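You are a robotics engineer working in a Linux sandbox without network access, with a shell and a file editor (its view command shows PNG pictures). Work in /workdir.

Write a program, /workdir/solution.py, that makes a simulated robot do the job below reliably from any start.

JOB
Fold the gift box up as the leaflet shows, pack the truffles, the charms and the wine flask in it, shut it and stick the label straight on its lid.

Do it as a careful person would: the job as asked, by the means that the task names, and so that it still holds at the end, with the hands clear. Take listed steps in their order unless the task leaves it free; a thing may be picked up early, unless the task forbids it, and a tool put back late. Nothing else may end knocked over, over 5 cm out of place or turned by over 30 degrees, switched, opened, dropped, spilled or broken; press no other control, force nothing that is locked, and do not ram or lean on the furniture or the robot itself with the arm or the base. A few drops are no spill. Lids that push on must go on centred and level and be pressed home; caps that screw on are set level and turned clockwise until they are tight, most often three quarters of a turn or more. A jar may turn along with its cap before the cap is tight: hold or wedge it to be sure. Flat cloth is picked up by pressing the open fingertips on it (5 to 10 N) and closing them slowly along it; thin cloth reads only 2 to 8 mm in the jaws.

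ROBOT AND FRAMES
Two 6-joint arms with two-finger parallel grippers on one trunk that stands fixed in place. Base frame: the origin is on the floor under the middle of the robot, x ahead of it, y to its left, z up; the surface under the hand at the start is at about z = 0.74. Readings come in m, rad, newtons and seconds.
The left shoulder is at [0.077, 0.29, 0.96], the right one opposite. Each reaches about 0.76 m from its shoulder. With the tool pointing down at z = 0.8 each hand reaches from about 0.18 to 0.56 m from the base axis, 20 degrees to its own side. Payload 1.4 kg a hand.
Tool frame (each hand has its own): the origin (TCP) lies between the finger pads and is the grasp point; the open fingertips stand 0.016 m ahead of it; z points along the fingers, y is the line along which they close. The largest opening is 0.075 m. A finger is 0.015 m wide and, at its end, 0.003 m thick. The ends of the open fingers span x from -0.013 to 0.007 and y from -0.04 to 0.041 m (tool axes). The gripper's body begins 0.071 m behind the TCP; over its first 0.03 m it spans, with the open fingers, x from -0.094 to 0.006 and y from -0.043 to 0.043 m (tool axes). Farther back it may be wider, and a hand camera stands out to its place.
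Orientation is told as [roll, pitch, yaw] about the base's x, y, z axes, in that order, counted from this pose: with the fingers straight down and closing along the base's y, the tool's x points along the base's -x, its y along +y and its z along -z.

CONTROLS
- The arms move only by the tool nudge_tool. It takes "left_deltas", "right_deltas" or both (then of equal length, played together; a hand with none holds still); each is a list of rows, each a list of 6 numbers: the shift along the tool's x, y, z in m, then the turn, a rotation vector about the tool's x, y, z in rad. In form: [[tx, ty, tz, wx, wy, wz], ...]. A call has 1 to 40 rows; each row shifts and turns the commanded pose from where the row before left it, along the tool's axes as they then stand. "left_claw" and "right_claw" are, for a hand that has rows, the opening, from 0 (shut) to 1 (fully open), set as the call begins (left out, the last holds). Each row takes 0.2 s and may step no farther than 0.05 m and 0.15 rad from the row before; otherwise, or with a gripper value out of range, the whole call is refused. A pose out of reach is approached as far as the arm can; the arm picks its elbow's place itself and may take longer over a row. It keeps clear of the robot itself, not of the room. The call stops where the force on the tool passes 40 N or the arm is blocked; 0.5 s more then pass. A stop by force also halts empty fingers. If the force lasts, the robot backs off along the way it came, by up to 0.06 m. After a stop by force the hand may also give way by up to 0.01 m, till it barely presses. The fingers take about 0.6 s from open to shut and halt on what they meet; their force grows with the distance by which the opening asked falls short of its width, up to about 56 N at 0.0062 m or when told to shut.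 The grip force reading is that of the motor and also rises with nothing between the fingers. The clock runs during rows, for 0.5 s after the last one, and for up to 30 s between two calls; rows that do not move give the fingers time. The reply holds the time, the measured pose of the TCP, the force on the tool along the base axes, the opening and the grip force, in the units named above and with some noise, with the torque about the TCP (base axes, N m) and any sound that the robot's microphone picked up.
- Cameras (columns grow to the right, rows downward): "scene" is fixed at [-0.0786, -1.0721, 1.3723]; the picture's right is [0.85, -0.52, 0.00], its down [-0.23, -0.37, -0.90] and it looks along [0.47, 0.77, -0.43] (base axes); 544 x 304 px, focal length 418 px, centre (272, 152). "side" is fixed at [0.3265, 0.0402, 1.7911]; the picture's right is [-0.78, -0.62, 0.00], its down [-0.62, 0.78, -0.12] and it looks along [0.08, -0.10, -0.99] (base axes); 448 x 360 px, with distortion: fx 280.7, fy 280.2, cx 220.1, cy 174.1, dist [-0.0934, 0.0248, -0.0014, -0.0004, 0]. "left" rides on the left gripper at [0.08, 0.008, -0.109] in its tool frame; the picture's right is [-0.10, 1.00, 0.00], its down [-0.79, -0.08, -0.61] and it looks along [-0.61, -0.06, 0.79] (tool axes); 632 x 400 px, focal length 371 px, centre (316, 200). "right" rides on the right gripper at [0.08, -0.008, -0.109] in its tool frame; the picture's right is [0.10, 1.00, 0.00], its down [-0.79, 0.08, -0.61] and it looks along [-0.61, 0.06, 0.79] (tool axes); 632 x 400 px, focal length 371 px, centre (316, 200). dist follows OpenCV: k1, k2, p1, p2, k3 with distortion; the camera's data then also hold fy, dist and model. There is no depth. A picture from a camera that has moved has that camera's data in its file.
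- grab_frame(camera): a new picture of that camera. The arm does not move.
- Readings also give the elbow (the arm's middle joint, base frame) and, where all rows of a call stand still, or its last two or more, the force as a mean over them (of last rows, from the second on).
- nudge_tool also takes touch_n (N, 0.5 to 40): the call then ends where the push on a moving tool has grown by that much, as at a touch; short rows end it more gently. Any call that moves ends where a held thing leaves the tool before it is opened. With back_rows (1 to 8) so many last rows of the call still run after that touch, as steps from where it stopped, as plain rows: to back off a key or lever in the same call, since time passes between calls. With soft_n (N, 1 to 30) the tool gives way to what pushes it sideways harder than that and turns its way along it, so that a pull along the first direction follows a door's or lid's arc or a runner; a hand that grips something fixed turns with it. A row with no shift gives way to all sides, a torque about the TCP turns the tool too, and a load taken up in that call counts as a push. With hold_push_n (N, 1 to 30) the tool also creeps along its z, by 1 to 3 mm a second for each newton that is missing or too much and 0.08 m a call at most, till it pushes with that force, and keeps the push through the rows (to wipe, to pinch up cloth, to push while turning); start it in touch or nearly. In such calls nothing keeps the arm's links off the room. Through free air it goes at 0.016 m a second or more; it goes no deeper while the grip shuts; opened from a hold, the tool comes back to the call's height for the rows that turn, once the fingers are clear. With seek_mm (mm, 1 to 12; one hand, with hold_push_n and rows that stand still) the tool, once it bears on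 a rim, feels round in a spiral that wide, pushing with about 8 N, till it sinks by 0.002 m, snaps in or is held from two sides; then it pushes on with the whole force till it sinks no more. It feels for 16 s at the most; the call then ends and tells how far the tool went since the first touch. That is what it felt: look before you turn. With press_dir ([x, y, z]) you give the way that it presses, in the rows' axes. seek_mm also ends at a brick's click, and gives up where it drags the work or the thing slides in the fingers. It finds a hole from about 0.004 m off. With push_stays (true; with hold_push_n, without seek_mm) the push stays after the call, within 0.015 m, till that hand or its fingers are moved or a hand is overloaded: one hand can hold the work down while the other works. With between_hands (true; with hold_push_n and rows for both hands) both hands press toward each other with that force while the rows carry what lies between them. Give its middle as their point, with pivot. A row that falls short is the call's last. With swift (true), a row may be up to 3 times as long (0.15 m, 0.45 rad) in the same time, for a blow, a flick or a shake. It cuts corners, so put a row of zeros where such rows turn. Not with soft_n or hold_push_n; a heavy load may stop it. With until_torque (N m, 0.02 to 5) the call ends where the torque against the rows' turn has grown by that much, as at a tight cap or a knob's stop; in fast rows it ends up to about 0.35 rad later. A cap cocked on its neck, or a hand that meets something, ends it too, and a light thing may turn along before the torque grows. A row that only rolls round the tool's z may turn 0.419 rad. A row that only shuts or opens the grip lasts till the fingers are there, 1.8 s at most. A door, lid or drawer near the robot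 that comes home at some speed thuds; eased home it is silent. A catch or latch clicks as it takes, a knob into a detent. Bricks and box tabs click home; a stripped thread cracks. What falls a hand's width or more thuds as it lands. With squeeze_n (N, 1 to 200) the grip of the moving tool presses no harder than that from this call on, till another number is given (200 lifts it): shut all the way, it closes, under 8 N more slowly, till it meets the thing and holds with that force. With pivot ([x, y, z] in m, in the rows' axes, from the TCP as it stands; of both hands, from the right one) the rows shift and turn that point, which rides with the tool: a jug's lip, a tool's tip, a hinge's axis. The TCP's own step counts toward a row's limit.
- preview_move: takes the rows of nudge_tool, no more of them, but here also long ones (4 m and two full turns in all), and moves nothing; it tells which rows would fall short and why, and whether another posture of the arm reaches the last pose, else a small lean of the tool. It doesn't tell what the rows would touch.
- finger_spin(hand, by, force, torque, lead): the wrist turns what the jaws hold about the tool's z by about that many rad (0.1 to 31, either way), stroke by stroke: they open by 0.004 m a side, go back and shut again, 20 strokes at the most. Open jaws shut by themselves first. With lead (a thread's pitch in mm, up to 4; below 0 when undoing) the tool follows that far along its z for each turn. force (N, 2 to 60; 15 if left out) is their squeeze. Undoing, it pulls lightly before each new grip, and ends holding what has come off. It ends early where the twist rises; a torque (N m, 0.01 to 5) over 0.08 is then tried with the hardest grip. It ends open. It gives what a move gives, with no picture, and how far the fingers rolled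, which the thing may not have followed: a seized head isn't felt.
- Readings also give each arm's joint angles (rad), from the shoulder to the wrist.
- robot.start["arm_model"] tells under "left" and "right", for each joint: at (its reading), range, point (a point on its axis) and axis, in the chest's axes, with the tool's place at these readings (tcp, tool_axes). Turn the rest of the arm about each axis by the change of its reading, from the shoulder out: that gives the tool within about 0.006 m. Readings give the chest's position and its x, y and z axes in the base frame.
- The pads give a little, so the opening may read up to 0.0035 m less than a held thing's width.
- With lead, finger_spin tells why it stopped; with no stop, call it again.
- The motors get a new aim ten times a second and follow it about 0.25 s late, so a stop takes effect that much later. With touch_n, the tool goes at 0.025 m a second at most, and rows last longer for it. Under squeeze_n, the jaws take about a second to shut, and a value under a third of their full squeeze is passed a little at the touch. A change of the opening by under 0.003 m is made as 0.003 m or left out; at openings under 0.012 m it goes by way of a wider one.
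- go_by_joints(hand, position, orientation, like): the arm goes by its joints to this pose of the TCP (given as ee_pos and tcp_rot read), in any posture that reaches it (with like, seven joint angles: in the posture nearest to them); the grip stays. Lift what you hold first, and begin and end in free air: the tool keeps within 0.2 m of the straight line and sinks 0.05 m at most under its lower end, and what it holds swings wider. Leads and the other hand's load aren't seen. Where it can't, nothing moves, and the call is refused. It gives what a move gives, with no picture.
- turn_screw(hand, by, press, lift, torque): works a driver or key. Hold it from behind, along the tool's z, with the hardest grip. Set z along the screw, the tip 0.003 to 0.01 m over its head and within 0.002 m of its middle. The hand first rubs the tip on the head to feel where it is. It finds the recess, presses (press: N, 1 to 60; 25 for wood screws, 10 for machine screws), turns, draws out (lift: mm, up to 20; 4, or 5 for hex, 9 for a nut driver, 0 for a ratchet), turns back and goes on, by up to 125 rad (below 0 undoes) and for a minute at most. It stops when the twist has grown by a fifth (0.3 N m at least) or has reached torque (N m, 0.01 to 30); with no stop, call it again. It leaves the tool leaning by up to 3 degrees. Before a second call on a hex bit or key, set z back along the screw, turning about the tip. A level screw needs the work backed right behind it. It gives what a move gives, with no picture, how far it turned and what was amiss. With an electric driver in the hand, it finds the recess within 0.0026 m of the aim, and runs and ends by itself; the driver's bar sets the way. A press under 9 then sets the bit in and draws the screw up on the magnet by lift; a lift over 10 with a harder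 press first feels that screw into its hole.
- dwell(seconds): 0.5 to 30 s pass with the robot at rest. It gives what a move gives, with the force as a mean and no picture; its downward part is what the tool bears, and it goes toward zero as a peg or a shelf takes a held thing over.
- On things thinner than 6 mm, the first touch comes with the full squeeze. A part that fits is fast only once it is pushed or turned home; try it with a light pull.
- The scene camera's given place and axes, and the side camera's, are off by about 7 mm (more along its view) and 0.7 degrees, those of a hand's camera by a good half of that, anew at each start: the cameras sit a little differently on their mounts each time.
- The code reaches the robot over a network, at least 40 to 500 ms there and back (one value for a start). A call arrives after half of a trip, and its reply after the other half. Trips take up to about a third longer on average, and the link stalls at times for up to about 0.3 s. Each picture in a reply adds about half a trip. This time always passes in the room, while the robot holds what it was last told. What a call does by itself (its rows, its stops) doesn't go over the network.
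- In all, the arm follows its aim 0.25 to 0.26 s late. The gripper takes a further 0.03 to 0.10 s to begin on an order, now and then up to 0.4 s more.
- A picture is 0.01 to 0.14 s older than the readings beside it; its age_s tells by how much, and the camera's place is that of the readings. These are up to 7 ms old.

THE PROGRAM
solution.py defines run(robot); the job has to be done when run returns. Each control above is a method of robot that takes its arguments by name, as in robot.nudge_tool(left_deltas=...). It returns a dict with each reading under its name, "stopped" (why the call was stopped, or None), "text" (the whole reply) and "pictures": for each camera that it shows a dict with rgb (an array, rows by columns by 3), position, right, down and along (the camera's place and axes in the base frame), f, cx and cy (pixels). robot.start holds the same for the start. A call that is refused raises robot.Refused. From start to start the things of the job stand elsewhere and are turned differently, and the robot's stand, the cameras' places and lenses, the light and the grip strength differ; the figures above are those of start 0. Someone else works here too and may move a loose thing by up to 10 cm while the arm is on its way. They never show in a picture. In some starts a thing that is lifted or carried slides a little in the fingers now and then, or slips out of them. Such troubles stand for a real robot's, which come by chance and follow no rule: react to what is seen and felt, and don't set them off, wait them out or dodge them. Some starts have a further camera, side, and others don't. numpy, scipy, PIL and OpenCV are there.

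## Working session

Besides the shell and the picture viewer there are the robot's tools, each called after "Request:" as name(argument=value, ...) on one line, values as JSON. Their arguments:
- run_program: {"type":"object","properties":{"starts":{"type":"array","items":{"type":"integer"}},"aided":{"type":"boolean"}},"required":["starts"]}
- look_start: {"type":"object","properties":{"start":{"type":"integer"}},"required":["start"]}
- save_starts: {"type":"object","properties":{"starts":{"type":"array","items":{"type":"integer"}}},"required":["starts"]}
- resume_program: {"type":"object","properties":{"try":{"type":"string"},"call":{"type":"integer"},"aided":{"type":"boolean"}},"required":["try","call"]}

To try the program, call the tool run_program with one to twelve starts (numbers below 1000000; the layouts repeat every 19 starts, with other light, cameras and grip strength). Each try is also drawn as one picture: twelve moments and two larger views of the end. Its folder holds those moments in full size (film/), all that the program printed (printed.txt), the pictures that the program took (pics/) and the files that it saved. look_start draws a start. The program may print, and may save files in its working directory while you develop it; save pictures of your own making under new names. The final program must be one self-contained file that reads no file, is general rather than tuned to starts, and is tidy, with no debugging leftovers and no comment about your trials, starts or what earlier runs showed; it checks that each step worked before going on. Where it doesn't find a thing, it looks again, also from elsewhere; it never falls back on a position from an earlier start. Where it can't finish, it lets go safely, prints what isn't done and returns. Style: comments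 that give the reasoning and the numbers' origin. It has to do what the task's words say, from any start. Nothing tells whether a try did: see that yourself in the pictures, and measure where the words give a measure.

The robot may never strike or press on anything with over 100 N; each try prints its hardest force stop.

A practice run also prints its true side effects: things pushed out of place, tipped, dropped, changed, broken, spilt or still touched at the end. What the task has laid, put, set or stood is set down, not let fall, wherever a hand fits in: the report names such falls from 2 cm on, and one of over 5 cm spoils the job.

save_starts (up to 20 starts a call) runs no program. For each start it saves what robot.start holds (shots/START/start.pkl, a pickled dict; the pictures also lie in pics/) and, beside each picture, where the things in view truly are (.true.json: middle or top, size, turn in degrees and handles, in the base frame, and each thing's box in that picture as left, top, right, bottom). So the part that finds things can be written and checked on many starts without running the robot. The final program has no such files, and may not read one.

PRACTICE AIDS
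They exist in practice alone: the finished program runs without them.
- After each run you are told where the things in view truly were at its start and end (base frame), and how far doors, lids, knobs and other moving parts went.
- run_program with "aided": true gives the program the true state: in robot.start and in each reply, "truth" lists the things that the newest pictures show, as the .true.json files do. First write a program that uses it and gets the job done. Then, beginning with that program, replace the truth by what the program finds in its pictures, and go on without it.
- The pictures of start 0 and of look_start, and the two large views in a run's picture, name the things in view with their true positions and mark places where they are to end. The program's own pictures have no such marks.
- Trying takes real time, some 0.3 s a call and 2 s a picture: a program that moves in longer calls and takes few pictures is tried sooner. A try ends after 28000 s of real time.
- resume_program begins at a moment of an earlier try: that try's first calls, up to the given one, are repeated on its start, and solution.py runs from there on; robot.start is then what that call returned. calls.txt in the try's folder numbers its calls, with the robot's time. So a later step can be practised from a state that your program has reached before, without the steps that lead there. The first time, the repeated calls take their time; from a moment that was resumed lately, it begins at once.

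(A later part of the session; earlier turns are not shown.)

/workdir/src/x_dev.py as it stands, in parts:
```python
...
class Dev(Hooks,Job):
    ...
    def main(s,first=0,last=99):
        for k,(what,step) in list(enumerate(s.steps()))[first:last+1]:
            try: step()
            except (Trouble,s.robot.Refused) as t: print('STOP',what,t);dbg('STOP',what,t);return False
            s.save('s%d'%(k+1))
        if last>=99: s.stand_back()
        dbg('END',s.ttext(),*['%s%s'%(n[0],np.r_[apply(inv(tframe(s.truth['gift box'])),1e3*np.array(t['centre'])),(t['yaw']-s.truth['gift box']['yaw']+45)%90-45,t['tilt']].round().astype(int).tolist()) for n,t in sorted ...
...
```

```bash
cd /workdir && cat src/f_pack.py src/g_run.py
```

```text
# ---------------------------------------------------------------- packing, shutting, labelling

LID_TOP = 71.5
LABEL_PLACE = pose(None, (-1, -18, LID_TOP))     # on the leaflet it lies right of the lid's middle
LABEL_ON_FEEDER = pose(None, (-43, 0, 75))      # it overhangs toward the robot
# Leaning toward its shoulder, the left hand reaches the box farther from the tray.
LEAN = expm([np.radians(-12), 0, 0])
PACKING = LEAN @ attitude(-90)
# The way from the tray into the box leads round the lid's wing, and high over the wall.
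PACK_ROUTE = [Way(PACKING, p, step=30)
              for p in ((10, 215, 130), (-25, 165, 130), (-15, 60, 130), (-3, 0, 130))]


def on_tuck(lid, tuck):
    """The motions of the tuck flap and of the lid, from their flat places."""
    poses = panel_poses({"back": 89, "lid": lid, "tuck": tuck})
    return poses["tuck"], poses["lid"]


def label_ways(R):
    """The outermost of the waypoints by which the label is peeled off or laid on."""
    return [Way(R, p) for p in ((-66, 0, 40), (-52, 0, 0), (-22, 0, 0), (10, 0, 90))]


class Job(Folder):
    """Packs, shuts and labels the folded box."""

    def __init__(self, robot):
        super().__init__(robot)
        self.goods = make_goods()
        self.label = Thing.block((80, 70), white, (0, 0.2))
        self.stack = 3.0                # height of the floor, or of the goods on it

    # ------------------------------------------------------------ the goods

    def item_grip(self, item):
        """The frame in which to take one of the goods, either way round, and the grip in it."""
        first = 180 * (abs(yaw_of(item.frame)) > 90)
        for turn, lean in itertools.product((0, 180), (0, 6, 12, 18, 25, -6, -12)):
            # Leaning across the item, the jaws turn it square to them as they shut.
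            grip = Way(attitude(-90, -lean * cosd(turn)), (0, 0, 8), step=10)
            frame = item.frame @ pose(turn_z(first + turn))
            ways = [grip.but((0, 0, z), R=R) for z in (0, 100) for R in (grip.R, LEAN @ grip.R)]
            if self.arm[LEFT].reaches(ways, frame):
                return frame, grip
        raise Trouble("it is out of reach")

    def shows(self, view, item, span=24, turn=6, least=0.33):
        """Whether one of the goods is in the view close to its frame, which is then set."""
        for mark in item.marks:
            mark.frame = item.frame
            stands_out = mark.search([view], span, turn, 2, 2)
            on_edge = mark.fit([view], (8, 6), reaches=(6, 4, 3))
            outlined = mark.edges(view, 4)[4].sum() / len(mark.rim["body"])
            if stands_out * on_edge > least and outlined > 0.45:
                item.frame = mark.frame
                return True
        return False

    def spot_item(self, item, span, turn):
        """Whether the left camera shows one of the goods within `span` of its frame."""
        view, start, beyond = self.glance(LEFT), item.frame, self.tray.frame[1, 3] + 160
        view.hide(self.box.hulls() + [corners((0, 200), (-900, 900), (TABLE_Z, 850)),
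                                      corners((0, 900), (beyond, 900), [TABLE_Z])], 5)
        for _ in range(4 if span > 100 else 1):
            item.frame = start
            item.search([view], span, turn, 6, 10, 0.7)
            if self.shows(view, item):
                return True
            view.hide(item.hulls(), 0)      # that was something else of the same colour
        return False

    def find_item(self, item):
        """Finds one of the goods, on the tray or off it, and ends with the open hand over it."""
        tray, yaw = self.tray.frame[:3, 3], (yaw_of(self.tray.frame) + 90) % 180 - 90
        between = (tray + self.box.frame[:3, 3]) / 2
        for centre, turn in ((tray, yaw - 90), (tray - (0, 40, 0), yaw - 80), (between, -90),
                             (tray, -10), (tray + (110, 0, 0), -10)):
            self.aim(LEFT, attitude(turn), centre, 350, 0)
            item.frame = planar(*centre[:2], 0)
            if not self.spot_item(item, 222, 180):
                continue
            # The second look comes as late as it can, in case someone has moved the thing.
            for height in (95, 50):
                X, Y, _ = apply(inv(self.tray.frame), item.frame[:3, 3])
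                item.frame[2, 3] = TABLE_Z - 4.5 * (abs(X) > 135 or abs(Y) > 75)
                frame, grip = self.item_grip(item)
                self.settle(LEFT, grip.but((0, 0.35 * height, height), step=40), frame, OPENING)
                if not self.spot_item(item, 18, 10):
                    break
            else:
                return self.item_grip(item)
        raise Trouble("it isn't found")

    def check_grip(self):
        if not 38 < self.arm[LEFT].width < 56:      # the goods are 46 to 50 mm wide
            raise Trouble("it isn't in the jaws")

    def lies_in_box(self, item, turned, Y):
        self.settle(LEFT, Way(PACKING, (-5, 35, 115), step=20), self.box.frame, OPENING)
        item.frame = self.box.frame @ pose(turn_z(turned), (0, Y, self.stack - 5))
        view = self.glance(LEFT)        # it is dim in there, so less contrast has to do
        return self.shows(view, item, least=0.2) or self.shows(view, item, 36, 30, 0.2)

    def put_back(self, route, frame, grip):
        """Takes the hand back along the route, and what it may still hold to where that lay."""
        way = self.arm[LEFT].way
        self.go(LEFT, [way.but((0, 0, max(0, TABLE_Z + 110 - way.p[2])), step=15)], frame=BASE)
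        behind = [w for w in route[::-1] if w.p[1] > apply(inv(self.box.frame), way.p)[1]]
        if behind:
            self.go(LEFT, behind)
        if self.arm[LEFT].width > 20:
            lifted, low = grip.but((0, 0, 95), step=25), grip.but((0, 0, 3), step=5)
            self.go(LEFT, [lifted, grip.but((0, 0, 30), step=20), low], frame=frame)
            self.go(LEFT, [low.but(rest=3), lifted], OPENING, frame)
        self.go(LEFT, route[:-3] + route[-3:-2], OPENING, squeeze_n=200)

    def pack_item(self, name, Y):
        """Lays one of the goods on those that are in the box, lengthwise, with its middle at Y."""
        item = self.goods[name]
        self.look(LEFT, {"lid": 3})
        frame, grip = self.find_item(item)
        grip = grip.but(R=LEAN @ grip.R)
        turned = yaw_of(inv(frame) @ item.frame)
        X, side, _ = apply(inv(self.box.frame), frame[:3, 3])
        route = ([Way(PACKING, (X, 215, 120), step=30)] if X > 10 and side < 215 else []) + PACK_ROUTE
        laid = Way(PACKING, (0, Y, self.stack + 2.5), step=4)
        above = laid.but((-4, 0, 98 - self.stack), step=25)
        self.go(LEFT, [grip.but((0, 0, 28), step=20), grip.but(rest=1)], frame=frame)
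        self.go(LEFT, [grip.but(rest=5)], 0, frame, squeeze_n=30)
        try:
            self.check_grip()
            self.go(LEFT, [grip.but((0, 0, 12), step=6), grip.but((0, 0, 95), step=25)], frame=frame)
            self.check_grip()
            self.go(LEFT, route[:-3] + [route[-3].but(rest=3)])
            self.check_grip()
            if self.has_moved([self.view(None)]):
                raise Trouble("the box has been moved")
            self.go(LEFT, [route[-2], above.but(rest=3)])
            if self.arm[LEFT].width > 20:       # else it has slipped out, maybe into the box
                self.go(LEFT, [laid.but((0, 0, 10), step=20), laid.but(force=(0, 0, -3), rest=1)])
                self.go(LEFT, [laid.but(rest=3), above.but((4, 0, 0), step=20)], 57, squeeze_n=200)
        except Trouble:
            self.put_back(route, frame, grip)
            raise
        inside = self.lies_in_box(item, turned, Y)
        self.go(LEFT, route[-2:-4:-1], squeeze_n=200)
        if not inside:
            raise Trouble("it isn't in the box")
        self.stack += item.heights[1] - 4

    def pack(self):
        def work(job):
            job.let_go(LEFT)
            job.go(LEFT, PACK_ROUTE + [PACK_ROUTE[-1].but((0, 0, -125))])

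        # Turned to the left, the upright lid is out of the way of the left wrist. Its wing
        # stands 145 mm out, and over the tray the gripper's body reaches 95 mm toward it.
        self.carry(LEFT, (358, min(0, self.tray.frame[1, 3] - 300), 27), work, 5)
        self.let_go(LEFT)
        self.go(LEFT, [Way(wall_grip(LEFT).R, (-62, 90, 105)), Way(attitude(-90), (-62, 130, 105))])
        # The first lies to the left, as the fingers widen to the right; the others leave room
        # for a finger beside the left wall.
        for name, Y in zip(self.goods, (5, 0, -8)):
            self.attempt("packing the " + name, None, self.pack_item, name, Y, tries=4)

    # ------------------------------------------------------------ the lid

    def fold_wing(self, s):
        """Bends the wing right over: if it rested under 85 degrees, it would land on the wall."""
        wing, lid = ("wing", s), self.box.angles["lid"]
        lever = 46 - 3 * self.retries       # of 61; nearer in, the lid's crease would give first

        def at(angle, yaw, lean_x, lean_y, push=0.0, gap=4):
            # The push first swings the lid forward a little.
            angles = {"back": 89, "lid": lid + 2.7 * push * cosd(angle), wing: angle}
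            p, normal = on_panel(wing, angles, 188, (82 + lever) * s, gap)
            R = attitude(yaw * s, lean_x, lean_y * s)
            # Slowly, or the wrist's lag would swing the fingertip off the wing's end.
            return Way(R, p, force=push * 48 / lever * normal, step=3)

        beside, behind = at(0, 10, -9, 45, gap=16), at(0, 10, -3, 45, gap=16)
        self.go(s, [beside.but((-20, 75 * s, 20), step=40), beside.but((0, 45 * s, 12), step=20),
                    behind.but(step=9, rest=3)], 0)
        self.go(s, [at(0, 10, -3, 45, 1), at(30, 25, -8, 43, 3), at(60, 42, -15, 40, 3),
                    at(90, 55, -24, 36, 3), at(120, 60, -32, 34, 3), at(148, 60, -38, 34, 3),
                    at(152, 60, -38, 34, 4.2)])
        self.wait(3)
        clear = at(85, 55, -24, 36, gap=14).but(step=6)
        self.go(s, [at(120, 60, -32, 34).but(step=6), clear, clear.but((-20, 60 * s, 20), step=20)])
        # Past 60 degrees it stands red before red, and may be seen as less bent than it is.
        self.check(s, wing, 92, 76 - 8 * self.retries, {"lid": 4}, FACING)

    def fold_tuck(self):
        """Takes the tuck flap from the side and twists it, with the lid drawn back against that."""

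        def pinch(lid, tuck, push=0.0):
            T, lid_pose = on_tuck(lid, tuck)
            z, x = np.array([-sind(68), -cosd(68), 0]), np.array([-cosd(68), sind(68), 0])
            return Way(T[:3, :3] @ np.c_[x, np.cross(z, x), z], apply(T, (265, 40, 1.5)),
                       force=-push * lid_pose[:3, 2], step=14)

        lid, tuck = self.box.angles.get("lid", 0), self.box.angles.get("tuck", 0)
        grip = pinch(lid - 2, tuck + 12)
        self.go(LEFT, [grip.but((-50, 90, -20), 50, step=40), grip.but(back=50), grip], 50)
        self.go(LEFT, [grip.but(rest=3)], 0)
        self.go(LEFT, [pinch(-42 * t, 12 + 82 * t, 4.5) for t in (0.33, 0.67, 1)])
        self.wait(1)
        self.go(LEFT, [pinch(-12, 48)])
        self.go(LEFT, [pinch(-12, 48).but(rest=2), pinch(-16, 48).but(back=52),
                       pinch(-16, 48).but((-50, 100, -30), 52, step=40)], 40)
        self.box.angles["lid"] = -12
        self.check(LEFT, "tuck", 48, 30, {"lid": 6})

    def close_lid(self):
        """One finger keeps the tuck flap in past the front wall; the other brings the lid down."""

        def near(lid, tuck, width, push=0.0, gap=0.0, tilt=0):
            T, R = on_tuck(lid, tuck)[0], expm([0, np.radians(tilt), 0]) @ attitude(-90, 0, 22)
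            return Way(R, apply(T, (281.5, 25, -0.5 - gap)), (5.5, -width / 2, 16), push * T[:3, 2], 10)

        def far(lid, tilt, push=0.0, gap=0.0):
            T, R = on_tuck(lid, 0)[1], expm([0, np.radians(tilt), 0]) @ attitude(-90, 0, 22)
            return Way(R, apply(T, (191, 25, -0.5 - gap)), (5.5, 31, 16), (0, 0, -push), 7)

        lid, tuck = self.box.angles["lid"], self.box.angles["tuck"]
        if lid < 55:
            above = near(lid, tuck, 55, gap=30)
            self.go(LEFT, [above.but((-30, 140, 20), step=40), above.but((0, 0, 18), step=40), above,
                           near(lid, tuck, 55, gap=8)], 55)
            self.go(LEFT, [near(max(lid, l), max(tuck, t), 55, push) for l, t, push in
                           ((-9, 55, 1), (-3, 70, 2), (2, 85, 3), (3, 100, 3.5), (3, 112, 3.5))])
            self.box.angles.update(lid=max(lid, 10), tuck=60)       # where they would spring back to
            for turns in ((5, 15, 30, 45), (55, 62, 68)):
                self.go(LEFT, [near(max(lid, l), 116, 47, tilt=min(0, 31 - l))
                               .but(force=(-0.5, 0, -4.5), rest=2 * (l in (5, 45))) for l in turns], 47)
                if self.arm[LEFT].astray(13):
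                    raise Trouble("the lid has caught on something")
        else:
            self.go(LEFT, [far(lid, -15, gap=70).but(step=40), far(lid, -15, gap=8)], 62)
        self.go(LEFT, [far(max(lid, l), tilt, push).but(rest=int(l == 72)) for l, tilt, push in
                       ((70, -15, 4), (72, 0, 5), (78, 3, 5), (84, 3, 6), (89, 3, 7), (91, 3, 10))], 62)
        self.wait(2)
        self.go(LEFT, [far(90, 3, gap=6), far(90, 3, gap=15), far(90, 3, gap=70).but(step=20)])
        self.box.angles.update({"tuck": 90, ("wing", LEFT): 90, ("wing", RIGHT): 90})
        self.check(LEFT, "lid", 90, 85)

    def shut(self):
        def work(job):
            job.look(RIGHT, {"lid": 3})
            job.attempt("folding a wing", RIGHT, job.fold_wing, RIGHT)
            job.take_front(RIGHT, front_grip(RIGHT, 42, 46, 48), 14)
            job.let_go(LEFT)
            job.go(LEFT, [Way(wall_grip(LEFT).R, (-62, 110, 110))])
            job.look(LEFT, {"lid": 3})
            job.attempt("folding a wing", LEFT, job.fold_wing, LEFT)
            job.attempt("folding the tuck flap", LEFT, job.fold_tuck)
            job.let_go(RIGHT)
            job.park(RIGHT)
            job.look(LEFT, {"lid": 4, "tuck": 6})
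            job.attempt("shutting the lid", LEFT, job.close_lid)

        def work_and_label(job):        # the shut box can't be gripped to move it again
            work(job)
            job.go(RIGHT, [way.within(LABEL_PLACE) for way in label_ways(R)])

        self.label.frame = self.feeder.frame @ LABEL_ON_FEEDER
        R = self.label_attitude(0.02)
        self.look(LEFT, {"lid": 3})
        self.go(LEFT, [Way(attitude(-90), (-62, 130, 105)), Way(wall_grip(LEFT).R, (-62, 90, 105))])
        self.take_wall(LEFT, 8, above=16)       # the fingertip stays over the truffles' end
        self.carry(LEFT, (345, 0, 8), work_and_label, 14)
        work(self)

    # ------------------------------------------------------------ the label

    def find_label(self):
        """Finds it on the feeder. The jaws stay as they are, in case they hold it after all."""
        for k in range(4):
            self.aim(RIGHT, attitude(0), apply(self.feeder.frame, (-20, 0, 75)), 250 + 40 * k, None)
            view = self.view(RIGHT, screened=False)
            self.feeder.search([view, self.view(None, screened=False)], 110, 24)
            self.feeder.fit([view], (15, 8))
            self.label.frame = self.feeder.frame @ LABEL_ON_FEEDER
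            self.label.search([view], 15, 16, 3, 4)
            if self.label.fit([view], (6, 4), reaches=(10, 6, 4, 3, 3)) > 0.6:
                return self.adopt(RIGHT, view)
        raise Trouble("the label isn't found")

    def label_attitude(self, box_weight):
        """The flattest attitude in which the right hand can take the label, and lay it."""
        best, frames = np.inf, (self.label.frame, self.box.frame @ LABEL_PLACE)
        for pitch, heading, roll in itertools.product((52, 58, 64), (0, 12, -12, 24, -24), (1, -1)):
            z, x = turn_z(heading)[:, 0], -roll * turn_z(heading)[:, 1]
            R = expm([0, np.radians(pitch), 0]) @ np.c_[x, np.cross(z, x), z]
            short = [self.arm[RIGHT].shortfall(label_ways(R), frame, 4, 36) for frame in frames]
            cost = short[0] + box_weight * short[1] + (pitch + abs(heading)) / 20
            if cost < best:
                best, choice = cost, R
        return choice

    def peel_label(self, R):
        """Lifts the overhanging end with the lower finger, shuts on it, and peels the label off."""

        def lower(X, z, width):
            return Way(R, (X, 0, z), (0, -np.sign(R[2, 1]) * width / 2, 16), step=4)

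        self.go(RIGHT, [Way(R, (-55, 0, 45), rest=SETTLE)], 72, self.label.frame)
        view = self.view(RIGHT, screened=False)
        # Where the feeder glares, only the overhanging third of the outline shows.
        if self.label.fit([view], (3, 2), reaches=(14, 10, 6, 4, 3, 3)) < 0.25:
            raise Trouble("the label has been moved")
        self.adopt(RIGHT, view)
        # The finger rises from well below: coming forward, it would shove the label along by its edge.
        frame, slope = self.label.frame, abs(R[0, 1] / R[2, 1])
        depth = min(15 * slope, 72 * abs(R[2, 1]) - 6)
        self.go(RIGHT, [lower(-50, -depth, 72).but(step=12), lower(-31, -depth, 72).but(step=6, rest=2),
                        lower(-31, 0, 72).but(rest=2)], frame=frame)
        # Shut on at once, the label would stand on edge between the pads. It bends where it leaves
        # the feeder, at X = -13: the pads have to end up in line with that bend, or above it.
        for width, X, z in ((54, -24, 5), (36, -24, 7), (18, -23, 9)):
            self.go(RIGHT, [lower(X, z, width).but(rest=3), lower(X, z + 2, width - 18).but(rest=1)],
                    width, frame)
        self.go(RIGHT, [lower(-23, 11, 0).but(rest=4)], 0, frame)
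        self.go(RIGHT, [Way(R, (z / 2 - 26, 0, z), step=4) for z in (18, 32, 48, 65, 90)], 0, frame)

    def aim_label(self, R):
        """Holds the label over the lid, and gives the frame in which to lay it.

        It may have slid in the jaws. The right camera sees it edge on, but the left one sees
        its far edge and the box together.
        """
        # It droops by 2 degrees, and 11 of its 80 mm are in the jaws.
        tip, pitch = np.array([-6, 0, 82]), expm([0, np.arctan(abs(R[0, 1] / R[2, 1])) + 0.04, 0])
        hanging = pose(pitch, tip + 29 * pitch[:, 0])
        self.go(RIGHT, [Way(R, (0, -100, 95), step=30).within(LABEL_PLACE)])
        for k in range(4):
            frame = self.box.frame @ LABEL_PLACE
            self.settle(RIGHT, Way(R, tip, step=20), frame)
            self.aim(LEFT, frame[:3, :3] @ attitude(-90 + 8 * k, 0, 25), apply(frame, (35, 40, 0)), 300)
            views = [self.view(LEFT), self.view(None)]
            if self.has_moved(views):
                self.match(views, {}, True)
                continue
            self.match(views, {}, False)
            views[0].doubt, place = (0.5, 0.1), self.box.frame @ LABEL_PLACE
            self.label.frame = place @ hanging
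            self.label.search(views[:1], 21, 0, 3)
            if self.label.fit(views[:1], (6, 4), reaches=(10, 6, 4, 3, 3)) > 0.55:
                seen = inv(place) @ self.label.frame
                beyond = apply(seen, (40, 0, 0))[0] - apply(hanging, (40, 0, 0))[0]
                return frame @ pose(turn_z(-0.7 * yaw_of(inv(hanging) @ seen)), (-beyond, 0, 0))
        self.park(LEFT)
        raise Trouble("it isn't in the jaws")

    def lay_label(self, R, frame):
        """Sets the far edge down first, and rolls the label on along the path of peeling."""
        lower = (0, -np.sign(R[2, 1]) * 7, 16)
        rolling = [Way(R, (0.53 * z - 35, 0, z), step=4, rest=1) for z in (50, 44, 34, 20, 6)]
        self.go(RIGHT, [Way(R, (-8, 0, 68), step=6, rest=3)] + rolling, frame=frame)
        self.go(RIGHT, [Way(R, (-35, 0, 4), lower, step=3, rest=2), Way(R, (-60, 0, 6), lower, step=5),
                        Way(R, (-66, 0, 40), lower, step=12)], 14, frame)

    def press_label(self):
        """Dabs the label down all over; rubbing would drag the light box along."""
        R, frame = attitude(45, -15), inv(self.box.frame) @ self.label.frame
        self.go(RIGHT, [Way(R, (0, 0, 25), lowest(R)).within(frame)], 0)
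        self.touch(RIGHT, frame[:3, :3] @ R, frame[:2, 3], LID_TOP, lowest(R), 8)
        for X, Y in itertools.product((0, 28, -32), (0, -24, 24)):
            above = Way(R, (X, Y, 12), lowest(R), step=14).within(frame)
            down = above.but((0, 0, -12), force=(0, 0, -7), step=4, rest=2)
            self.go(RIGHT, [above.but(rest=2), down, above.but(step=5, rest=1)])
        self.go(RIGHT, [Way(R, (-30, -30, 80), lowest(R)).within(frame)])

    def label_on_lid(self):
        """Finds the label on the lid; gives its pose against the place where it belongs."""
        for k in range(3):
            views = self.look(RIGHT, spot=(0, 135 + 10 * k, 200, -90))
            views[0].doubt = (0.5, 0.1)
            place = self.label.frame = self.box.frame @ LABEL_PLACE
            self.label.search(views[:1], 30, 21, 3, 3)
            if self.label.fit(views[:1], (6, 4), reaches=(10, 6, 4, 3, 3)) > 0.6:
                return inv(place) @ self.label.frame
        raise Trouble("it isn't seen on the lid")

    def fetch_label(self, shift_at_box):
        self.find_label()
        R = self.label_attitude(1)
        self.peel_label(R)
        self.arm[RIGHT].correct(shift_at_box - self.arm[RIGHT].shift)
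        return R, self.aim_label(R)

    def stick_label(self):
        self.park(LEFT)
        self.look(RIGHT)
        self.lay_label(*self.attempt("taking the label", None, self.fetch_label, self.arm[RIGHT].shift))
        self.park(LEFT)
        self.label_on_lid()
        self.press_label()
        off = self.label_on_lid()
        shifted, turned = np.linalg.norm(off[:2, 3]), abs(yaw_of(off))
        if shifted > 15 or turned > 6:      # more would strike the eye
            raise Trouble("it lies %.0f mm and %.0f degrees off" % (shifted, turned))

    def prepare(self):
        self.calibrate()
        self.survey()

    def steps(self):
        return [("finding the things", self.prepare),
                ("raising the front and back walls", self.raise_walls),
                ("folding the ears in", self.fold_left_ears),
                ("folding the left side wall", self.fold_left_side),
                ("folding the right side wall", self.fold_right_side),
                ("packing the goods", self.pack),
                ("shutting the box", self.shut),
                ("sticking the label on", self.stick_label)]

    def stand_back(self):
        """Lets go of the box where it stands, and takes both hands away."""
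        for s in NAME:
            try:
                self.withdraw(s)
                self.park(s)
            except (Trouble, self.robot.Refused):
                print("The %s hand could not be taken away." % NAME[s])


def run(robot):
    job = Job(robot)
    steps = job.steps()
    for k, (_, step) in enumerate(steps):
        try:
            step()
        except Exception as trouble:        # whatever it is, the hands have to let go safely
            print("Stopped (%s). Not done: %s." % (trouble, ", ".join(what for what, _ in steps[k:])))
            break
    job.stand_back()
```

```bash
cd /workdir && cat src/b_arm.py src/x_dev.py; cat dev/j1.py dev/m1.py tools/final.sh tools/mk.sh
```

```text
# ---------------------------------------------------------------- moving the arms

# The motors' gains in N mm/rad, from the lag of the readings under load. The joints are a
# quarter softer than that, for the links' own flex.
GAINS = 1e3 * np.array([300, 330, 400, 17, 14, 10.0])
STIFFNESS = 0.75 * GAINS
FLEX = 0.13         # mm a newton by which the links bend, unknown to the motors

# The robot keeps its hands off the shelf that the arms stand on, and off their feet. These
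# blocks bound the poses that preview_move refuses.
SHELF = corners((-160, 160), (-420, 420), (812, 847))
BODY = [SHELF] + [corners((40, 112), (250 * s, 330 * s), (847, 1000)) for s in NAME]


def hand_hulls(width):
    """Convex pieces that cover a gripper as pictured, in its tool frame; the fingers come first."""
    # Sections of a finger: z, x of its sloping side, thickness.
    sections = ((16, -6, 3), (0, -19, 6), (-21, -37, 17), (-41, -63, 25), (-55, -92, 26))
    fingers = [np.array([(x, g * (width / 2 + y), z) for z, slope, thick in sections[k:k + 2]
                         for x, y in ((slope, 0), (slope, 0.7 * thick), (6, 0), (6, thick))], float)
               for g in (-1, 1) for k in range(len(sections) - 1)]
    return fingers + [corners((-95, 5), (-55, 55), (-57, -101)),        # racks and body
                      corners((-76, -12), (-32, 32), (-100, -230)),     # wrist motors
                      corners((-20, 103), (-28, 28), (-87, -132))]      # camera on its arm


@functools.cache
def hand_points(width):
    """The corners of those pieces, and the points half way between them."""
    return np.vstack([(a + b) / 2 for hull in hand_hulls(width)
                      for a, b in itertools.combinations_with_replacement(hull, 2)])


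class Trouble(Exception):
    """A step did not go as it should."""


class Way:
    """A waypoint: the tool's point `point` is at p, and exerts `force` (N) there.

    `step` is the travel per row of 0.2 s on the way to it, `rest` the rows spent there.
    """

    def __init__(self, R, p, point=TIP, force=(0, 0, 0), step=40.0, rest=0):
        self.R, self.p = R, np.array(p, float)
        self.point, self.force = np.array(point, float), np.array(force, float)
        self.step, self.rest = step, rest

    def pose(self):
        return pose(self.R, self.p - self.R @ self.point)

    def within(self, frame):
        R = frame[:3, :3]
        return Way(R @ self.R, apply(frame, self.p), self.point, R @ self.force,
                   self.step, self.rest)

    def but(self, by=(0, 0, 0), back=0.0, **changes):
        """The same waypoint, shifted, or drawn back along the fingers."""
        way = Way(self.R, self.p + by - back * self.R[:, 2], self.point, self.force, self.step)
        for name, value in changes.items():
            setattr(way, name, np.array(value, float) if name == "force" else value)
        return way

    def rows_from(self, last):
        travel = np.linalg.norm(self.p - apply(last.pose(), self.point))
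        turn = np.linalg.norm(logm(last.R.T @ self.R))
        load = np.linalg.norm(self.force - last.force)
        # A row may turn by 0.15 rad, and a push is built up by 8 N a row at most.
        return max(1, int(np.ceil(max(travel / self.step, turn / 0.125, load / 8) - 1e-6)))

    def blend(self, last, t):
        start = apply(last.pose(), self.point)
        return Way(last.R @ expm(t * logm(last.R.T @ self.R)), start + t * (self.p - start),
                   self.point, last.force + t * (self.force - last.force))


class Arm:
    """One arm: what it was told, what it reads and where it truly is."""

    def __init__(self, side, reply):
        self.side, self.name = side, NAME[side]
        chest = pose(np.array(reply["chest axes"]).T, 1e3 * np.array(reply["chest position"]))
        self.chain = Chain(reply["arm_model"][self.name], chest)
        self.set_errors(np.zeros(6), np.zeros(3))
        self.shift = np.zeros(3)        # what is left over near the present work
        self.mount = None               # the hand camera's pose in the tool frame
        self.update(reply)
        self.rebase(self.read)

    def update(self, reply):
        R = Rotation.from_euler("xyz", reply[self.name + "_tcp_rot"]).as_matrix()
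        self.read = pose(R @ FINGERS_DOWN, 1e3 * np.array(reply[self.name + "_ee_pos"]))
        self.q = np.array(reply[self.name + "_joint angles"])[Chain.JOINTS]
        self.width = 1e3 * reply[self.name + "_width"]
        self.felt = np.array(reply[self.name + "_force"])
        self.moment = 1e3 * np.array(reply[self.name + "_moment"])

    def rebase(self, told):
        """Plans on from where the tool is; the robot counts its next rows from `told`."""
        self.told, self.q_told = told, self.q + self.offsets
        T = self.true()
        self.way = Way(T[:3, :3], apply(T, TIP))

    def set_errors(self, offsets, at_start):
        """Takes the true joint angles less the readings, and the tool's error in its first posture.

        What the offsets don't explain of that is put down to where the whole arm stands.
        """
        self.offsets = np.radians(offsets)
        moved = self.chain.forward(self.chain.at + self.offsets)[0] - self.chain.tool
        self.stand = at_start - moved[:3, 3]

    def calibrated(self, q, read):
        """The tool's pose at these readings."""
        T = pose(None, self.stand) @ self.chain.forward(q + self.offsets)[0]
        return T @ inv(self.chain.forward(q)[0]) @ read

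    def true(self):
        return pose(None, self.shift) @ self.calibrated(self.q, self.read)

    def motors_aim(self):
        """Where the robot aims the tool, to judge by the motors' torque."""
        if np.linalg.norm(self.felt) < 3:       # that much is friction
            return self.read
        T, jacobian, _ = self.chain.forward(self.q)
        q = self.q - jacobian.T @ np.r_[self.felt, self.moment] / GAINS
        return self.chain.forward(q)[0] @ inv(T) @ self.read

    def correct(self, by):
        """The tool has been found to lie `by` from where it was thought to be."""
        self.shift = self.shift + by
        self.way = self.way.but(by)

    def astray(self, limit=8):
        return np.linalg.norm(apply(self.true(), self.way.point) - self.way.p) > limit

    def aimed(self, way, q):
        """The readings to ask for: the soft joints must be aimed past a point to push on it."""
        wrench = np.r_[way.force, np.cross(way.R @ way.point, way.force)]
        return q + self.chain.forward(q)[1].T @ wrench / STIFFNESS - self.offsets

    def command(self, way):
        bias = self.aimed(way, self.q_told) - self.q_told
        goal = pose(None, -self.stand - self.shift) @ way.pose()
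        self.q_told, _ = self.chain.inverse(goal, self.q_told, bias)
        return self.chain.forward(self.aimed(way, self.q_told))[0]

    def shortfall(self, ways, frame, margin=4.0, width=OPENING):
        """By about how many mm the waypoints are out of reach, or too near the robot's body.

        `margin` is the degrees that each joint is to have to spare.
        """
        q, (low, high), worst = self.chain.at, self.chain.range.T, 0.0
        for way in ways:
            way = way.within(frame)
            q, miss = self.chain.inverse(pose(None, -self.stand) @ way.pose(), q)
            both = np.array([q, self.aimed(way, q)])
            spare = np.degrees(np.minimum(both - low, high - both).min())
            hand = apply(self.chain.forward(both[1])[0], hand_points(width))
            near = min(clearance(hand, block) for block in BODY)
            worst = max(worst, miss - 0.5 + 3 * max(margin - spare, 0), 8 - near)
        return worst

    def reaches(self, ways, frame, margin=4.0):
        return self.shortfall(ways, frame, margin) <= 0


class Rig:
    """Plays lists of waypoints on one arm or both."""

    def __init__(self, robot):
        self.robot = robot
        self.arm = {s: Arm(s, robot.start) for s in NAME}
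        self.clicks = 0

    def call(self, tool, **arguments):
        reply = getattr(self.robot, tool)(**arguments)
        for arm in self.arm.values():
            arm.update(reply)
        for line in reply["text"].splitlines():
            self.clicks += line.count("click") if line.startswith("heard") else 0
        return reply

    def play(self, paths, opening=None, **options):
        """Moves through paths = {side: [Way, ...]}, given in the base frame.

        Two paths run in step, waypoint by waypoint. `opening` = {side: mm} is set first.
        Gives why the move ended early, or None.
        """
        poses = {s: [] for s in paths}
        for k in range(max(map(len, paths.values()))):
            ways = {s: path[min(k, len(path) - 1)] for s, path in paths.items()}
            n = max(way.rows_from(self.arm[s].way) for s, way in ways.items())
            rest = max(path[k].rest for path in paths.values() if k < len(path))
            for s, way in ways.items():
                arm = self.arm[s]
                poses[s] += [arm.command(way.blend(arm.way, (i + 1) / n)) for i in range(n)]
                poses[s] += [poses[s][-1]] * rest
                arm.way = way
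        for s, width in (opening or {}).items():
            options[NAME[s] + "_claw"] = float(np.clip(width / OPENING, 0, 1))
        return self._send(poses, options)

    def _send(self, poses, options):
        """Sends the poses in calls of at most 40 rows, and takes up a call that has ended early."""
        restarts, why, fell_short = 0, None, {}
        while any(poses.values()) and restarts < 10:
            poses = self._split({s: [self.arm[s].told] + p for s, p in poses.items()})
            rows = {s: self._rows([self.arm[s].told] + p[:40]) for s, p in poses.items()}
            reply = self.call("nudge_tool", **{NAME[s] + "_deltas": rows[s] for s in rows}, **options)
            why, text = reply["stopped"], reply["text"]
            fell_short = dict(re.findall(r"(left|right) hand out of reach[^:]*: row (\d+)", text))
            sent = min([40, *map(int, fell_short.values())])
            for s, p in poses.items():
                arm = self.arm[s]
                if why:
                    arm.told = arm.read
                else:
                    arm.told = arm.motors_aim() if arm.name in fell_short else p[:sent][-1]
            if why:
                sent, restarts = self._rows_done(text, rows), restarts + 3
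                if sent is None:
                    break
            elif fell_short:
                restarts += 1
                if sent < len(p):       # the arm may get past that row farther on
                    sent = min(sent + restarts, len(p) - 1)
            poses = {s: p[sent:] for s, p in poses.items()}
        if not (why or any(self.arm[s].astray() for s in poses if NAME[s] in fell_short)):
            return None
        for s in poses:
            self.arm[s].rebase(self.arm[s].told)
        return why or "a pose is out of reach"

    def _rows_done(self, text, rows):
        """How many rows ran before a stop, if it was a harmless one.

        Card that gives in the jaws is reported as lost, and the jolt of shutting jaws as a push
        on a hand that stands still. The steps check their own grips.
        """
        stop = re.search(r"stopped in row (\d+) \((left|right)", text)
        if not stop:
            return None
        s = LEFT if stop[2] == "left" else RIGHT
        if s not in rows:       # the stop has taken the push off the holding hand
            aim, self.arm[s].told = self.arm[s].told, self.arm[s].read
            self._send({s: [aim]}, {})
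        elif "held thing left" not in text and np.abs(rows[s])[:, :3].sum() > 0.002:
            return None
        return int(stop[1]) - 1

    @staticmethod
    def _split(poses):
        """The poses after the first, with more put in where a step passes 50 mm or 0.15 rad."""
        out = {s: [] for s in poses}
        for k in range(1, len(next(iter(poses.values())))):
            steps = {s: inv(p[k - 1]) @ p[k] for s, p in poses.items()}
            n = max(1 + int(max(np.linalg.norm(d[:3, 3]) / 49,
                                np.linalg.norm(logm(d[:3, :3])) / 0.148))
                    for d in steps.values())
            for s, d in steps.items():
                out[s] += [poses[s][k - 1] @ pose(expm(logm(d[:3, :3]) * t), d[:3, 3] * t)
                           for t in np.arange(1, n + 1) / n]
        return out

    @staticmethod
    def _rows(poses):
        steps = [inv(a) @ b for a, b in zip(poses, poses[1:])]
        return [[*map(float, d[:3, 3] / 1e3), *map(float, logm(d[:3, :3]))] for d in steps]

import pickle,sys,io,time
np.set_printoptions(precision=1,floatmode='fixed',suppress=True,linewidth=170)
LOG=open('dbg.txt','w')
def dbg(*a): print(*a,file=LOG,flush=True)
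SHORT={'front wall':('F','front'),'back wall':('B','back'),'lid':('L','lid'),'tuck flap':('T','tuck')}
for s_ in NAME:
    for n_,k_,p_ in(('front ear','fe','front ear'),('back ear','be','back ear'),('outer wall','o','outer'),('wall top','t','top'),('inner wall','i','inner'),('lid wing','w','wing')): SHORT[NAME[s_]+' '+n_]=(NAME[s_][0]+k_,(p_,s_))
CODE={v[1]:v[0] for v in SHORT.values()}
def xyy(T): return np.array([T[0,3],T[1,3],yaw_of(T)])
def tframe(t,z=TABLE_Z): return planar(t['centre'][0]*1e3,t['centre'][1]*1e3,(t['yaw']+270)%360-180,z)
class _P(pickle.Pickler):
    def persistent_id(s,o):
        if (isinstance(o,type) or type(o).__name__=='function') and globals().get(getattr(o,'__name__',None)) is o: return o.__name__
def dump(o,f): _P(open(f,'wb')).dump(o)
def undump(f,G=None):
    class U(pickle.Unpickler):
        def persistent_load(s,n): return (G or globals())[n]
    return U(open(f,'rb')).load()
def jpg(p): return dict(p,rgb=cv2.imencode('.png',np.asarray(p['rgb']))[1])
Arm.stand=np.zeros(3);Worker.retries=0
class Hooks:
    base=0;nview=0;keep=True
    def init_dev(s): s.truth={};s.note(s.robot.start)
    def note(s,r):
        for t in r.get('truth') or []: s.truth[t['name']]=dict(t,seen=r.get('time_s'))
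        s.now=r.get('time_s') or getattr(s,'now',0)
    def tang(s): return {SHORT[n[9:]][1]:t['now'] for n,t in s.truth.items() if n[9:] in SHORT}
    def ttext(s):
        old={SHORT[n[9:]][1] for n,t in s.truth.items() if n[9:] in SHORT and (t['seen'] or 0)<s.now-.01};o=['%s%s%.0f'%(CODE[k],'=~'[k in old],v) for k,v in s.tang().items() if abs(v)>1.9];t=s.truth.get('gift box')
        if 'back' in old and t:
            for h in NAME:
                e=s.truth.get('gift box %s back ear'%NAME[h])
                if e and ('back ear',h) not in old:
                    p=apply(inv(tframe(t)),1e3*np.array(e['centre']));B=np.arange(30,100,.5);o.append('b=%.0f'%B[np.abs(56.5+36.2*cosd(B)-25.4*sind(e['now'])*sind(B)-p[0]).argmin()]);break
        return ' '.join(sorted(o))+(' box(%.0f %.0f y%.0f t%.0f)'%(*xyy(tframe(t)),t['tilt']) if t else '')
    def call(s,tool,**k):
        r=super().call(tool,**k);s.reply=r;s.note(r)
        ex=[l for l in r['text'].split('\n') if l and not l.startswith(('left_','right_','chest','time_s','left joints','right joints','stops so far'))]
        for h,A in s.arm.items():
            if tool!='grab_frame' and np.linalg.norm(A.felt)>30 and getattr(s,'stage','')!='lock_wall': dbg('   FF c%d'%(s.base+s.robot._n-1),getattr(s,'stage',''),'LR'[h<0],A.felt.round().astype(int))
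        if ex and tool!='grab_frame': dbg('   !!',' '.join(ex).replace('out of reach, approached as far as the arm can','')[:200])
        return r
    def view(s,side,picture=None,doubt=None,screened=True):
        name=NAME.get(side,'scene')
        if not picture: r=s.robot.grab_frame(camera=name);s.note(r);picture=r['pictures'][name]
        if s.keep: s.nview+=1;dump(dict(side=side,pic=jpg(picture),state=s.state(),tag=getattr(s,'stage','')),'view%03d.pkl'%s.nview)
        return super().view(side,picture,doubt,screened)
    def state(s): return {k:v for k,v in s.__dict__.items() if k not in('robot','reply','watch','split','snap')}
    def save(s,name):
        dump(s.state(),name+'.pkl');dbg('SAVED',name,'call',s.base+s.robot._n-1,'t=%.0f'%s.now)

def sh(a):
    return ' '.join('LR'[x<0] if x in(1,-1) and isinstance(x,int) else x if isinstance(x,str) else CODE.get(x,'') if isinstance(x,tuple) and isinstance(x[0],str) else '' for x in a if not isinstance(x,(dict,np.ndarray,Way,Thing,list)) and not callable(x))
def traced(name):
    def f(s,*a,**k):
        if 'both' in s.__dict__: return getattr(super(Dev,s),name)(*a,**k)
        old=getattr(s,'stage','');s.stage=name;c=s.base+s.robot._n-1
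        if s.keep: dump(s.state(),'c%d.pkl'%c)
        try: r=getattr(super(Dev,s),name)(*a,**k)
        except Trouble as t: dbg('%.0f c%d'%(s.now,c),name,sh(a),'TROUBLE',t,'|',s.ttext());raise
        finally: s.stage=old
        if name not in s.quiet: dbg('%.0f c%d'%(s.now,c),name,sh(a),'|',s.ttext())
        return r
    return f
class Dev(Hooks,Job):
    quiet=()
    def __init__(s,robot,state=None,base=0):
        if state:
            s.__dict__.update(undump('/workdir/runs/'+state+'.pkl'));s.robot=robot;s.base=base;s.note(robot.start)
        else: Job.__init__(s,robot);s.init_dev()
    def err(s,thing,name,mod=360,turn=0):
        t=s.truth.get(name)
        if not t: return ''
        e=xyy(thing.frame)-xyy(tframe(t));e[2]=(e[2]+turn+mod/2)%mod-mod/2;return '%s e(%.1f %.1f y%.1f)'%(name[-5:],*e)
    def aerr(s):
        T=s.tang();return ' '.join('%s%+.0f'%(CODE[k],s.box.angles.get(k,0)-v) for k,v in T.items() if abs(s.box.angles.get(k,0)-v)>2.5)
    def look(s,side,*a,**k):
        r=super().look(side,*a,**k);dbg('    look','LR'[side<0],'v%d q%.2f'%(s.nview-1,getattr(s,'q_',0)),s.err(s.box,'gift box')[5:],s.aerr(),'sh',s.arm[side].shift);return r
    watch=()
    split=();snap=False
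    def play(s,paths,*a,**k):
        if s.stage in s.split and len(paths)==1 and len(next(iter(paths.values())))>1:
            (h,W),=paths.items()
            for w in W:
                r=s.play({h:[w]},*a,**k)
                if r: break
            return r
        r=super().play(paths,*a,**k)
        if s.stage in s.watch:
            o=[]
            for h in paths:
                A=s.arm[h];F=inv(s.frame(h));o.append('%s %s>%s F%s w%.0f'%('LR'[h<0],apply(F,A.way.p).round().astype(int),apply(F@A.true(),A.way.point).round().astype(int),A.felt.round().astype(int),A.width))
            if s.snap: s.view(next(iter(paths)));o.append('v%d'%s.nview)
            dbg('      c%d'%(s.base+s.robot._n-1),*o,'|',s.ttext())
        return r
    stage=''
    def settle(s,side,way,frame,opening=None):
        a=s.arm[side];s.go(side,[way.but(rest=SETTLE)],opening,frame);d=np.linalg.norm(a.read[:3,3]-a.told[:3,3])
        if d>2.5: dbg('    settle off %.1f'%d)
        if d>4: a.rebase(a.read)
    def match(s,views,*a):
        r=super().match(views,*a);s.q_=np.concatenate([s.box.edges(v,3)[4] for v in views]).mean() if hasattr(views[0],'T') else 1
        if not r: dbg('    nomatch v%d %.2f'%(s.nview-1,s.q_))
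        return r
    def calibrate(s):
        super().calibrate();dbg('%.0f cal'%s.now,s.err(s.box,'gift box'),*[np.r_[np.degrees(a.offsets[3:]),a.stand] for a in s.arm.values()],'w%.1f'%s.worst)
    def solve_errors(s,*a): s.worst=super().solve_errors(*a);return s.worst
    def survey(s):
        super().survey();dbg('%.0f survey'%s.now,s.err(s.tray,'gift tray',180),s.err(s.feeder,'label feeder',90))
    def find_item(s,item):
        r=super().find_item(item);n=[k for k,v in s.goods.items() if v is item][0];dbg('    item v%d'%s.nview,s.err(item,n,180,90*(n=='wine flask')));return r
    def lg(s,*a): dbg('    ',*a,'v%d'%s.nview,np.round(getattr(s,'sc',0),2).tolist())
    def has_moved(s,views):
        b=copy.copy(s.box);q=b.fit([copy.copy(v) for v in views],(8,3),reaches=(8,6,4,3,3));r=super().has_moved(views)
        if r or q<.85: dbg('    moved',r,'v%d %.2f'%(s.nview,q),(xyy(b.frame)-xyy(s.box.frame)).round())
        return r
    def label_on_lid(s):
        r=super().label_on_lid();t=s.truth.get('label');dbg('    onlid v%d'%s.nview,xyy(r),'true',xyy(inv(tframe(s.truth['gift box']))@tframe(t)) if t else '');return r
    def lies_in_box(s,*a):
        r=super().lies_in_box(*a);s.lg('inbox',r);return r
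    def aim_label(s,R):
        r=super().aim_label(R);s.lg('aimed',xyy(inv(s.box.frame@LABEL_PLACE)@r));return r
    def find_label(s):
        super().find_label();dbg('    label v%d'%s.nview,s.err(s.label,'label',180),'sh',s.arm[-1].shift)
    def main(s,first=0,last=99):
        for k,(what,step) in list(enumerate(s.steps()))[first:last+1]:
            try: step()
            except (Trouble,s.robot.Refused) as t: print('STOP',what,t);dbg('STOP',what,t);return False
            s.save('s%d'%(k+1))
        if last>=99: s.stand_back()
        dbg('END',s.ttext(),*['%s%s'%(n[0],np.r_[apply(inv(tframe(s.truth['gift box'])),1e3*np.array(t['centre'])),(t['yaw']-s.truth['gift box']['yaw']+45)%90-45,t['tilt']].round().astype(int).tolist()) for n,t in sorted(s.truth.items()) if n in('truffles','charms','wine flask','label')]);return True
for n_ in 'make_room lift_front flip fold_back_ear fold_front_ear raise_flap pinch_wall overfold_front set_front take_lid roll_wall lock_wall seat_wall carry pack_item fold_wing fold_tuck close_lid peel_label lay_label press_label'.split(): setattr(Dev,n_,traced(n_))

def run(robot):
    g=robot.g=Dev(robot);g.watch=();g.main()

def run(robot):
    g=robot.g=Dev(robot,'131_start232/c33',33);g.watch=('lift_front',);g.keep=False
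    try: g.lift_front()
    except Trouble as t: print(t)
#!/bin/sh
cd /workdir; cat src/[a-w]_*.py > solution.py; python3 -m py_compile solution.py
#!/bin/sh
# mk.sh experiment.py  -> solution.py
cd /workdir; cat src/[a-w]_*.py src/x_dev.py "$@" > solution.py; python3 -m py_compile solution.py
```

```bash
cd /workdir && cat > dev/m1.py <<'EOF'

def run(robot):
    g=robot.g=Dev(robot,'131_start242/s6',285);g.watch=('fold_wing',);g.keep=True
    g.main(6,6)
EOF
tools/mk.sh dev/m1.py; grep -n "SAVED" runs/131_start242/dbg.txt; tail -22 runs/131_start240/dbg.txt | cut -c1-220; ls runs/131_start240/pics | tail -20
```

```text
3:SAVED s1 call 33 t=77
15:SAVED s2 call 94 t=212
24:SAVED s3 call 121 t=290
35:SAVED s4 call 160 t=366
51:SAVED s5 call 220 t=522
72:SAVED s6 call 285 t=655
    look L v85 q0.99  e(-2.1 -1.8 y-0.0) li+3 ri+4 rt-3 rw+6 lw+3 sh [-1.2  2.0 -1.7]
731 c333 fold_wing L | B~89 F~90 lbe~90 lfe~90 li~87 lo~90 lt~92 lw~91 rbe~90 rfe~90 ri~86 ro~90 rt~93 rw~91 box(375 -3 y19 t0)
    look L v87 q0.99  e(-1.7 -1.4 y-0.1) li+3 ri+4 rt-3 rw+6 lw+8 sh [-1.6  1.8  4.0]
750 c340 fold_tuck  | B~89 F~90 L~-14 T~50 b=90 lbe~90 lfe~90 li~87 lo~90 lt~92 lw~91 rbe=90 rfe~90 ri~86 ro~90 rt~93 rw~91 box(375 -3 y19 t0)
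    look L v89 q1.00  e(-1.6 -1.2 y-0.1) li+3 ri+4 rt-3 rw+6 lw+8 sh [-1.2  2.1  4.3]
   !! stopped in row 13 (left hand): the held thing left the tool; the commanded pose is now the measured one
    settle off 3.0
    look L v91 q1.00  e(-1.2 -2.1 y-0.2) L-4 ri+4 rt-3 sh [-1.3  1.3  3.6]
783 c355 close_lid  | B~91 F~89 L~91 T~88 lbe~90 lfe~90 li~88 lo~90 lt~92 lw~91 rbe~90 rfe~90 ri~86 ro~90 rt~93 rw~91 box(371 -4 y20 t0)
SAVED s7 call 366 t=783
    look R v93 q1.00  e(-1.7 -0.7 y-0.2) ri+4 rt-3 sh [-2.5 -2.6  0.8]
    settle off 2.7
    label v96 label e(-0.4 -0.7 y-0.0) sh [ 0.5 -0.1 -0.5]
819 c373 peel_label  | B=91 F~89 L=91 T~88 lbe=90 lfe=90 li=88 lo=90 lt=92 lw=91 rbe~90 rfe~90 ri~86 ro~90 rt=93 rw~91 box(371 -4 y20 t0)
    settle off 2.6
    settle off 3.8
     aimed [ 2.6  0.8 -0.8] v99 0
839 c386 lay_label  | B~91 F=89 L=92 T=88 lbe~90 lfe=90 li~88 lo~90 lt=92 lw=91 rbe~90 rfe=90 ri=87 ro=90 rt=93 rw=91 box(370 -4 y19 t0)
    look R v100 q0.85  e(-1.7 -1.5 y0.3) ri+3 rt-3 sh [-2.1 -1.6  1.7]
    look R v102 q0.88  e(-1.7 -1.7 y0.4) ri+3 rt-3 sh [-2.8 -0.7  2.6]
    look R v104 q0.86  e(-1.8 -1.8 y0.4) ri+3 rt-3 sh [-1.8 -0.5  4.4]
STOP sticking the label on it isn't seen on the lid
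408_scene.json
408_scene.png
410_right.json
410_right.png
420_left.json
420_left.png
421_scene.json
421_scene.png
426_right.json
426_right.png
427_scene.json
427_scene.png
429_right.json
429_right.png
430_scene.json
430_scene.png
432_right.json
432_right.png
433_scene.json
433_scene.png
```

Request:
resume_program(try="131_start242", call=285, aided=true)

```text
start 242: the program ran to its end; ended at 821 s after 62 calls; force stops 2, the hardest at 41 N; side effects: none; picture: runs/135_start242/film.png
truly, at the start (base frame, m): gift box middle [0.362, 0.0, 0.741], turned -74.0 degrees; truffles middle [0.394, 0.405, 0.753], turned -72.0 degrees; gift box inside top [0.366, 0.001, 0.743], turned -74.0 degrees; charms middle [0.313, 0.379, 0.753], turned -72.0 degrees; wine flask middle [0.475, 0.43, 0.755], turned 18.0 degrees; label middle [0.341, -0.348, 0.815], turned -60.0 degrees; gift box front wall middle [0.274, -0.024, 0.741], turned to 0.0 degrees (shut 90.0, open 0.0); gift box left inner wall middle [0.307, 0.199, 0.741], turned to 0.0 degrees (shut 90.0, open 0.0); gift box left wall top middle [0.317, 0.162, 0.741], turned to 0.0 degrees (shut 90.0, open 0.0); gift box right front ear middle [0.306, -0.135, 0.741], turned to -0.0 degrees (shut 90.0, open 0.0); gift box left front ear middle [0.244, 0.087, 0.741], turned to -0.0 degrees (shut 90.0, open 0.0); gift box left outer wall middle [0.327, 0.125, 0.741], turned to -0.0 degrees (shut 90.0, open 0.0); gift box left back ear middle [0.418, 0.135, 0.741], turned to 0.0 degrees (shut 90.0, open 0.0); gift box right outer wall middle [0.397, -0.124, 0.741], turned to -0.0 degrees (shut 90.0, open 0.0); gift tray middle [0.394, 0.405, 0.746], turned -72.0 degrees; gift box right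 wall top middle [0.407, -0.161, 0.741], turned to 0.0 degrees (shut 90.0, open 0.0)
truly, at the end (base frame, m): gift box middle [0.347, -0.029, 0.741], turned -76.0 degrees; truffles middle [0.348, -0.024, 0.751], turned -76.0 degrees; gift box inside top [0.351, -0.028, 0.743], turned -76.0 degrees; charms middle [0.345, -0.029, 0.768], turned -76.0 degrees; wine flask middle [0.345, -0.028, 0.786], turned 13.0 degrees; label middle [0.341, -0.348, 0.815], turned -60.0 degrees; gift box left wall top middle [0.325, 0.059, 0.812], turned to 92.3 degrees (shut 90.0, open 0.0); gift box left front ear middle [0.294, 0.051, 0.776], turned to 89.5 degrees (shut 90.0, open 0.0); gift box left outer wall middle [0.324, 0.062, 0.777], turned to 89.6 degrees (shut 90.0, open 0.0); gift box left lid wing middle [0.329, 0.05, 0.784], turned to 93.4 degrees (shut 90.0, open 0.0); gift box left inner wall middle [0.326, 0.055, 0.777], turned to 87.1 degrees (shut 90.0, open 0.0); gift box left back ear middle [0.355, 0.066, 0.775], turned to 89.5 degrees (shut 90.0, open 0.0); label feeder middle [0.378, -0.327, 0.777], turned -60.0 degrees; gift box lid middle [0.347, -0.029, 0.81], turned to 91.3 degrees (shut 90.0, open 0.0); gift box front wall middle [0.292, -0.043, 0.777], turned to 89.3 degrees (shut 90.0, open 0.0); gift box tuck flap middle [0.295, -0.042, 0.776], turned to 88.3 degrees (shut 90.0, open 0.0)
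truly, parts that move: gift box front wall turns from 90 (shut) to 0 (open) degrees: 0 at the start, -54.7 to 146.1 on the way, 89.3 at the end; gift box left inner wall turns from 90 (shut) to 0 (open) degrees: 0 at the start, 0 to 110.9 on the way, 87.1 at the end; gift box left wall top turns from 90 (shut) to 0 (open) degrees: 0 at the start, 0 to 94.3 on the way, 92.3 at the end; gift box right front ear turns from 90 (shut) to 0 (open) degrees: -0 at the start, -21.7 to 144 on the way, 89.5 at the end; gift box left front ear turns from 90 (shut) to 0 (open) degrees: -0 at the start, -21.7 to 143.1 on the way, 89.5 at the end; gift box left outer wall turns from 90 (shut) to 0 (open) degrees: -0 at the start, -1 to 90.4 on the way, 89.6 at the end; gift box left back ear turns from 90 (shut) to 0 (open) degrees: 0 at the start, 0 to 133 on the way, 89.5 at the end; gift box right outer wall turns from 90 (shut) to 0 (open) degrees: -0 at the start, -4.3 to 90.4 on the way, 89.6 at the end
```

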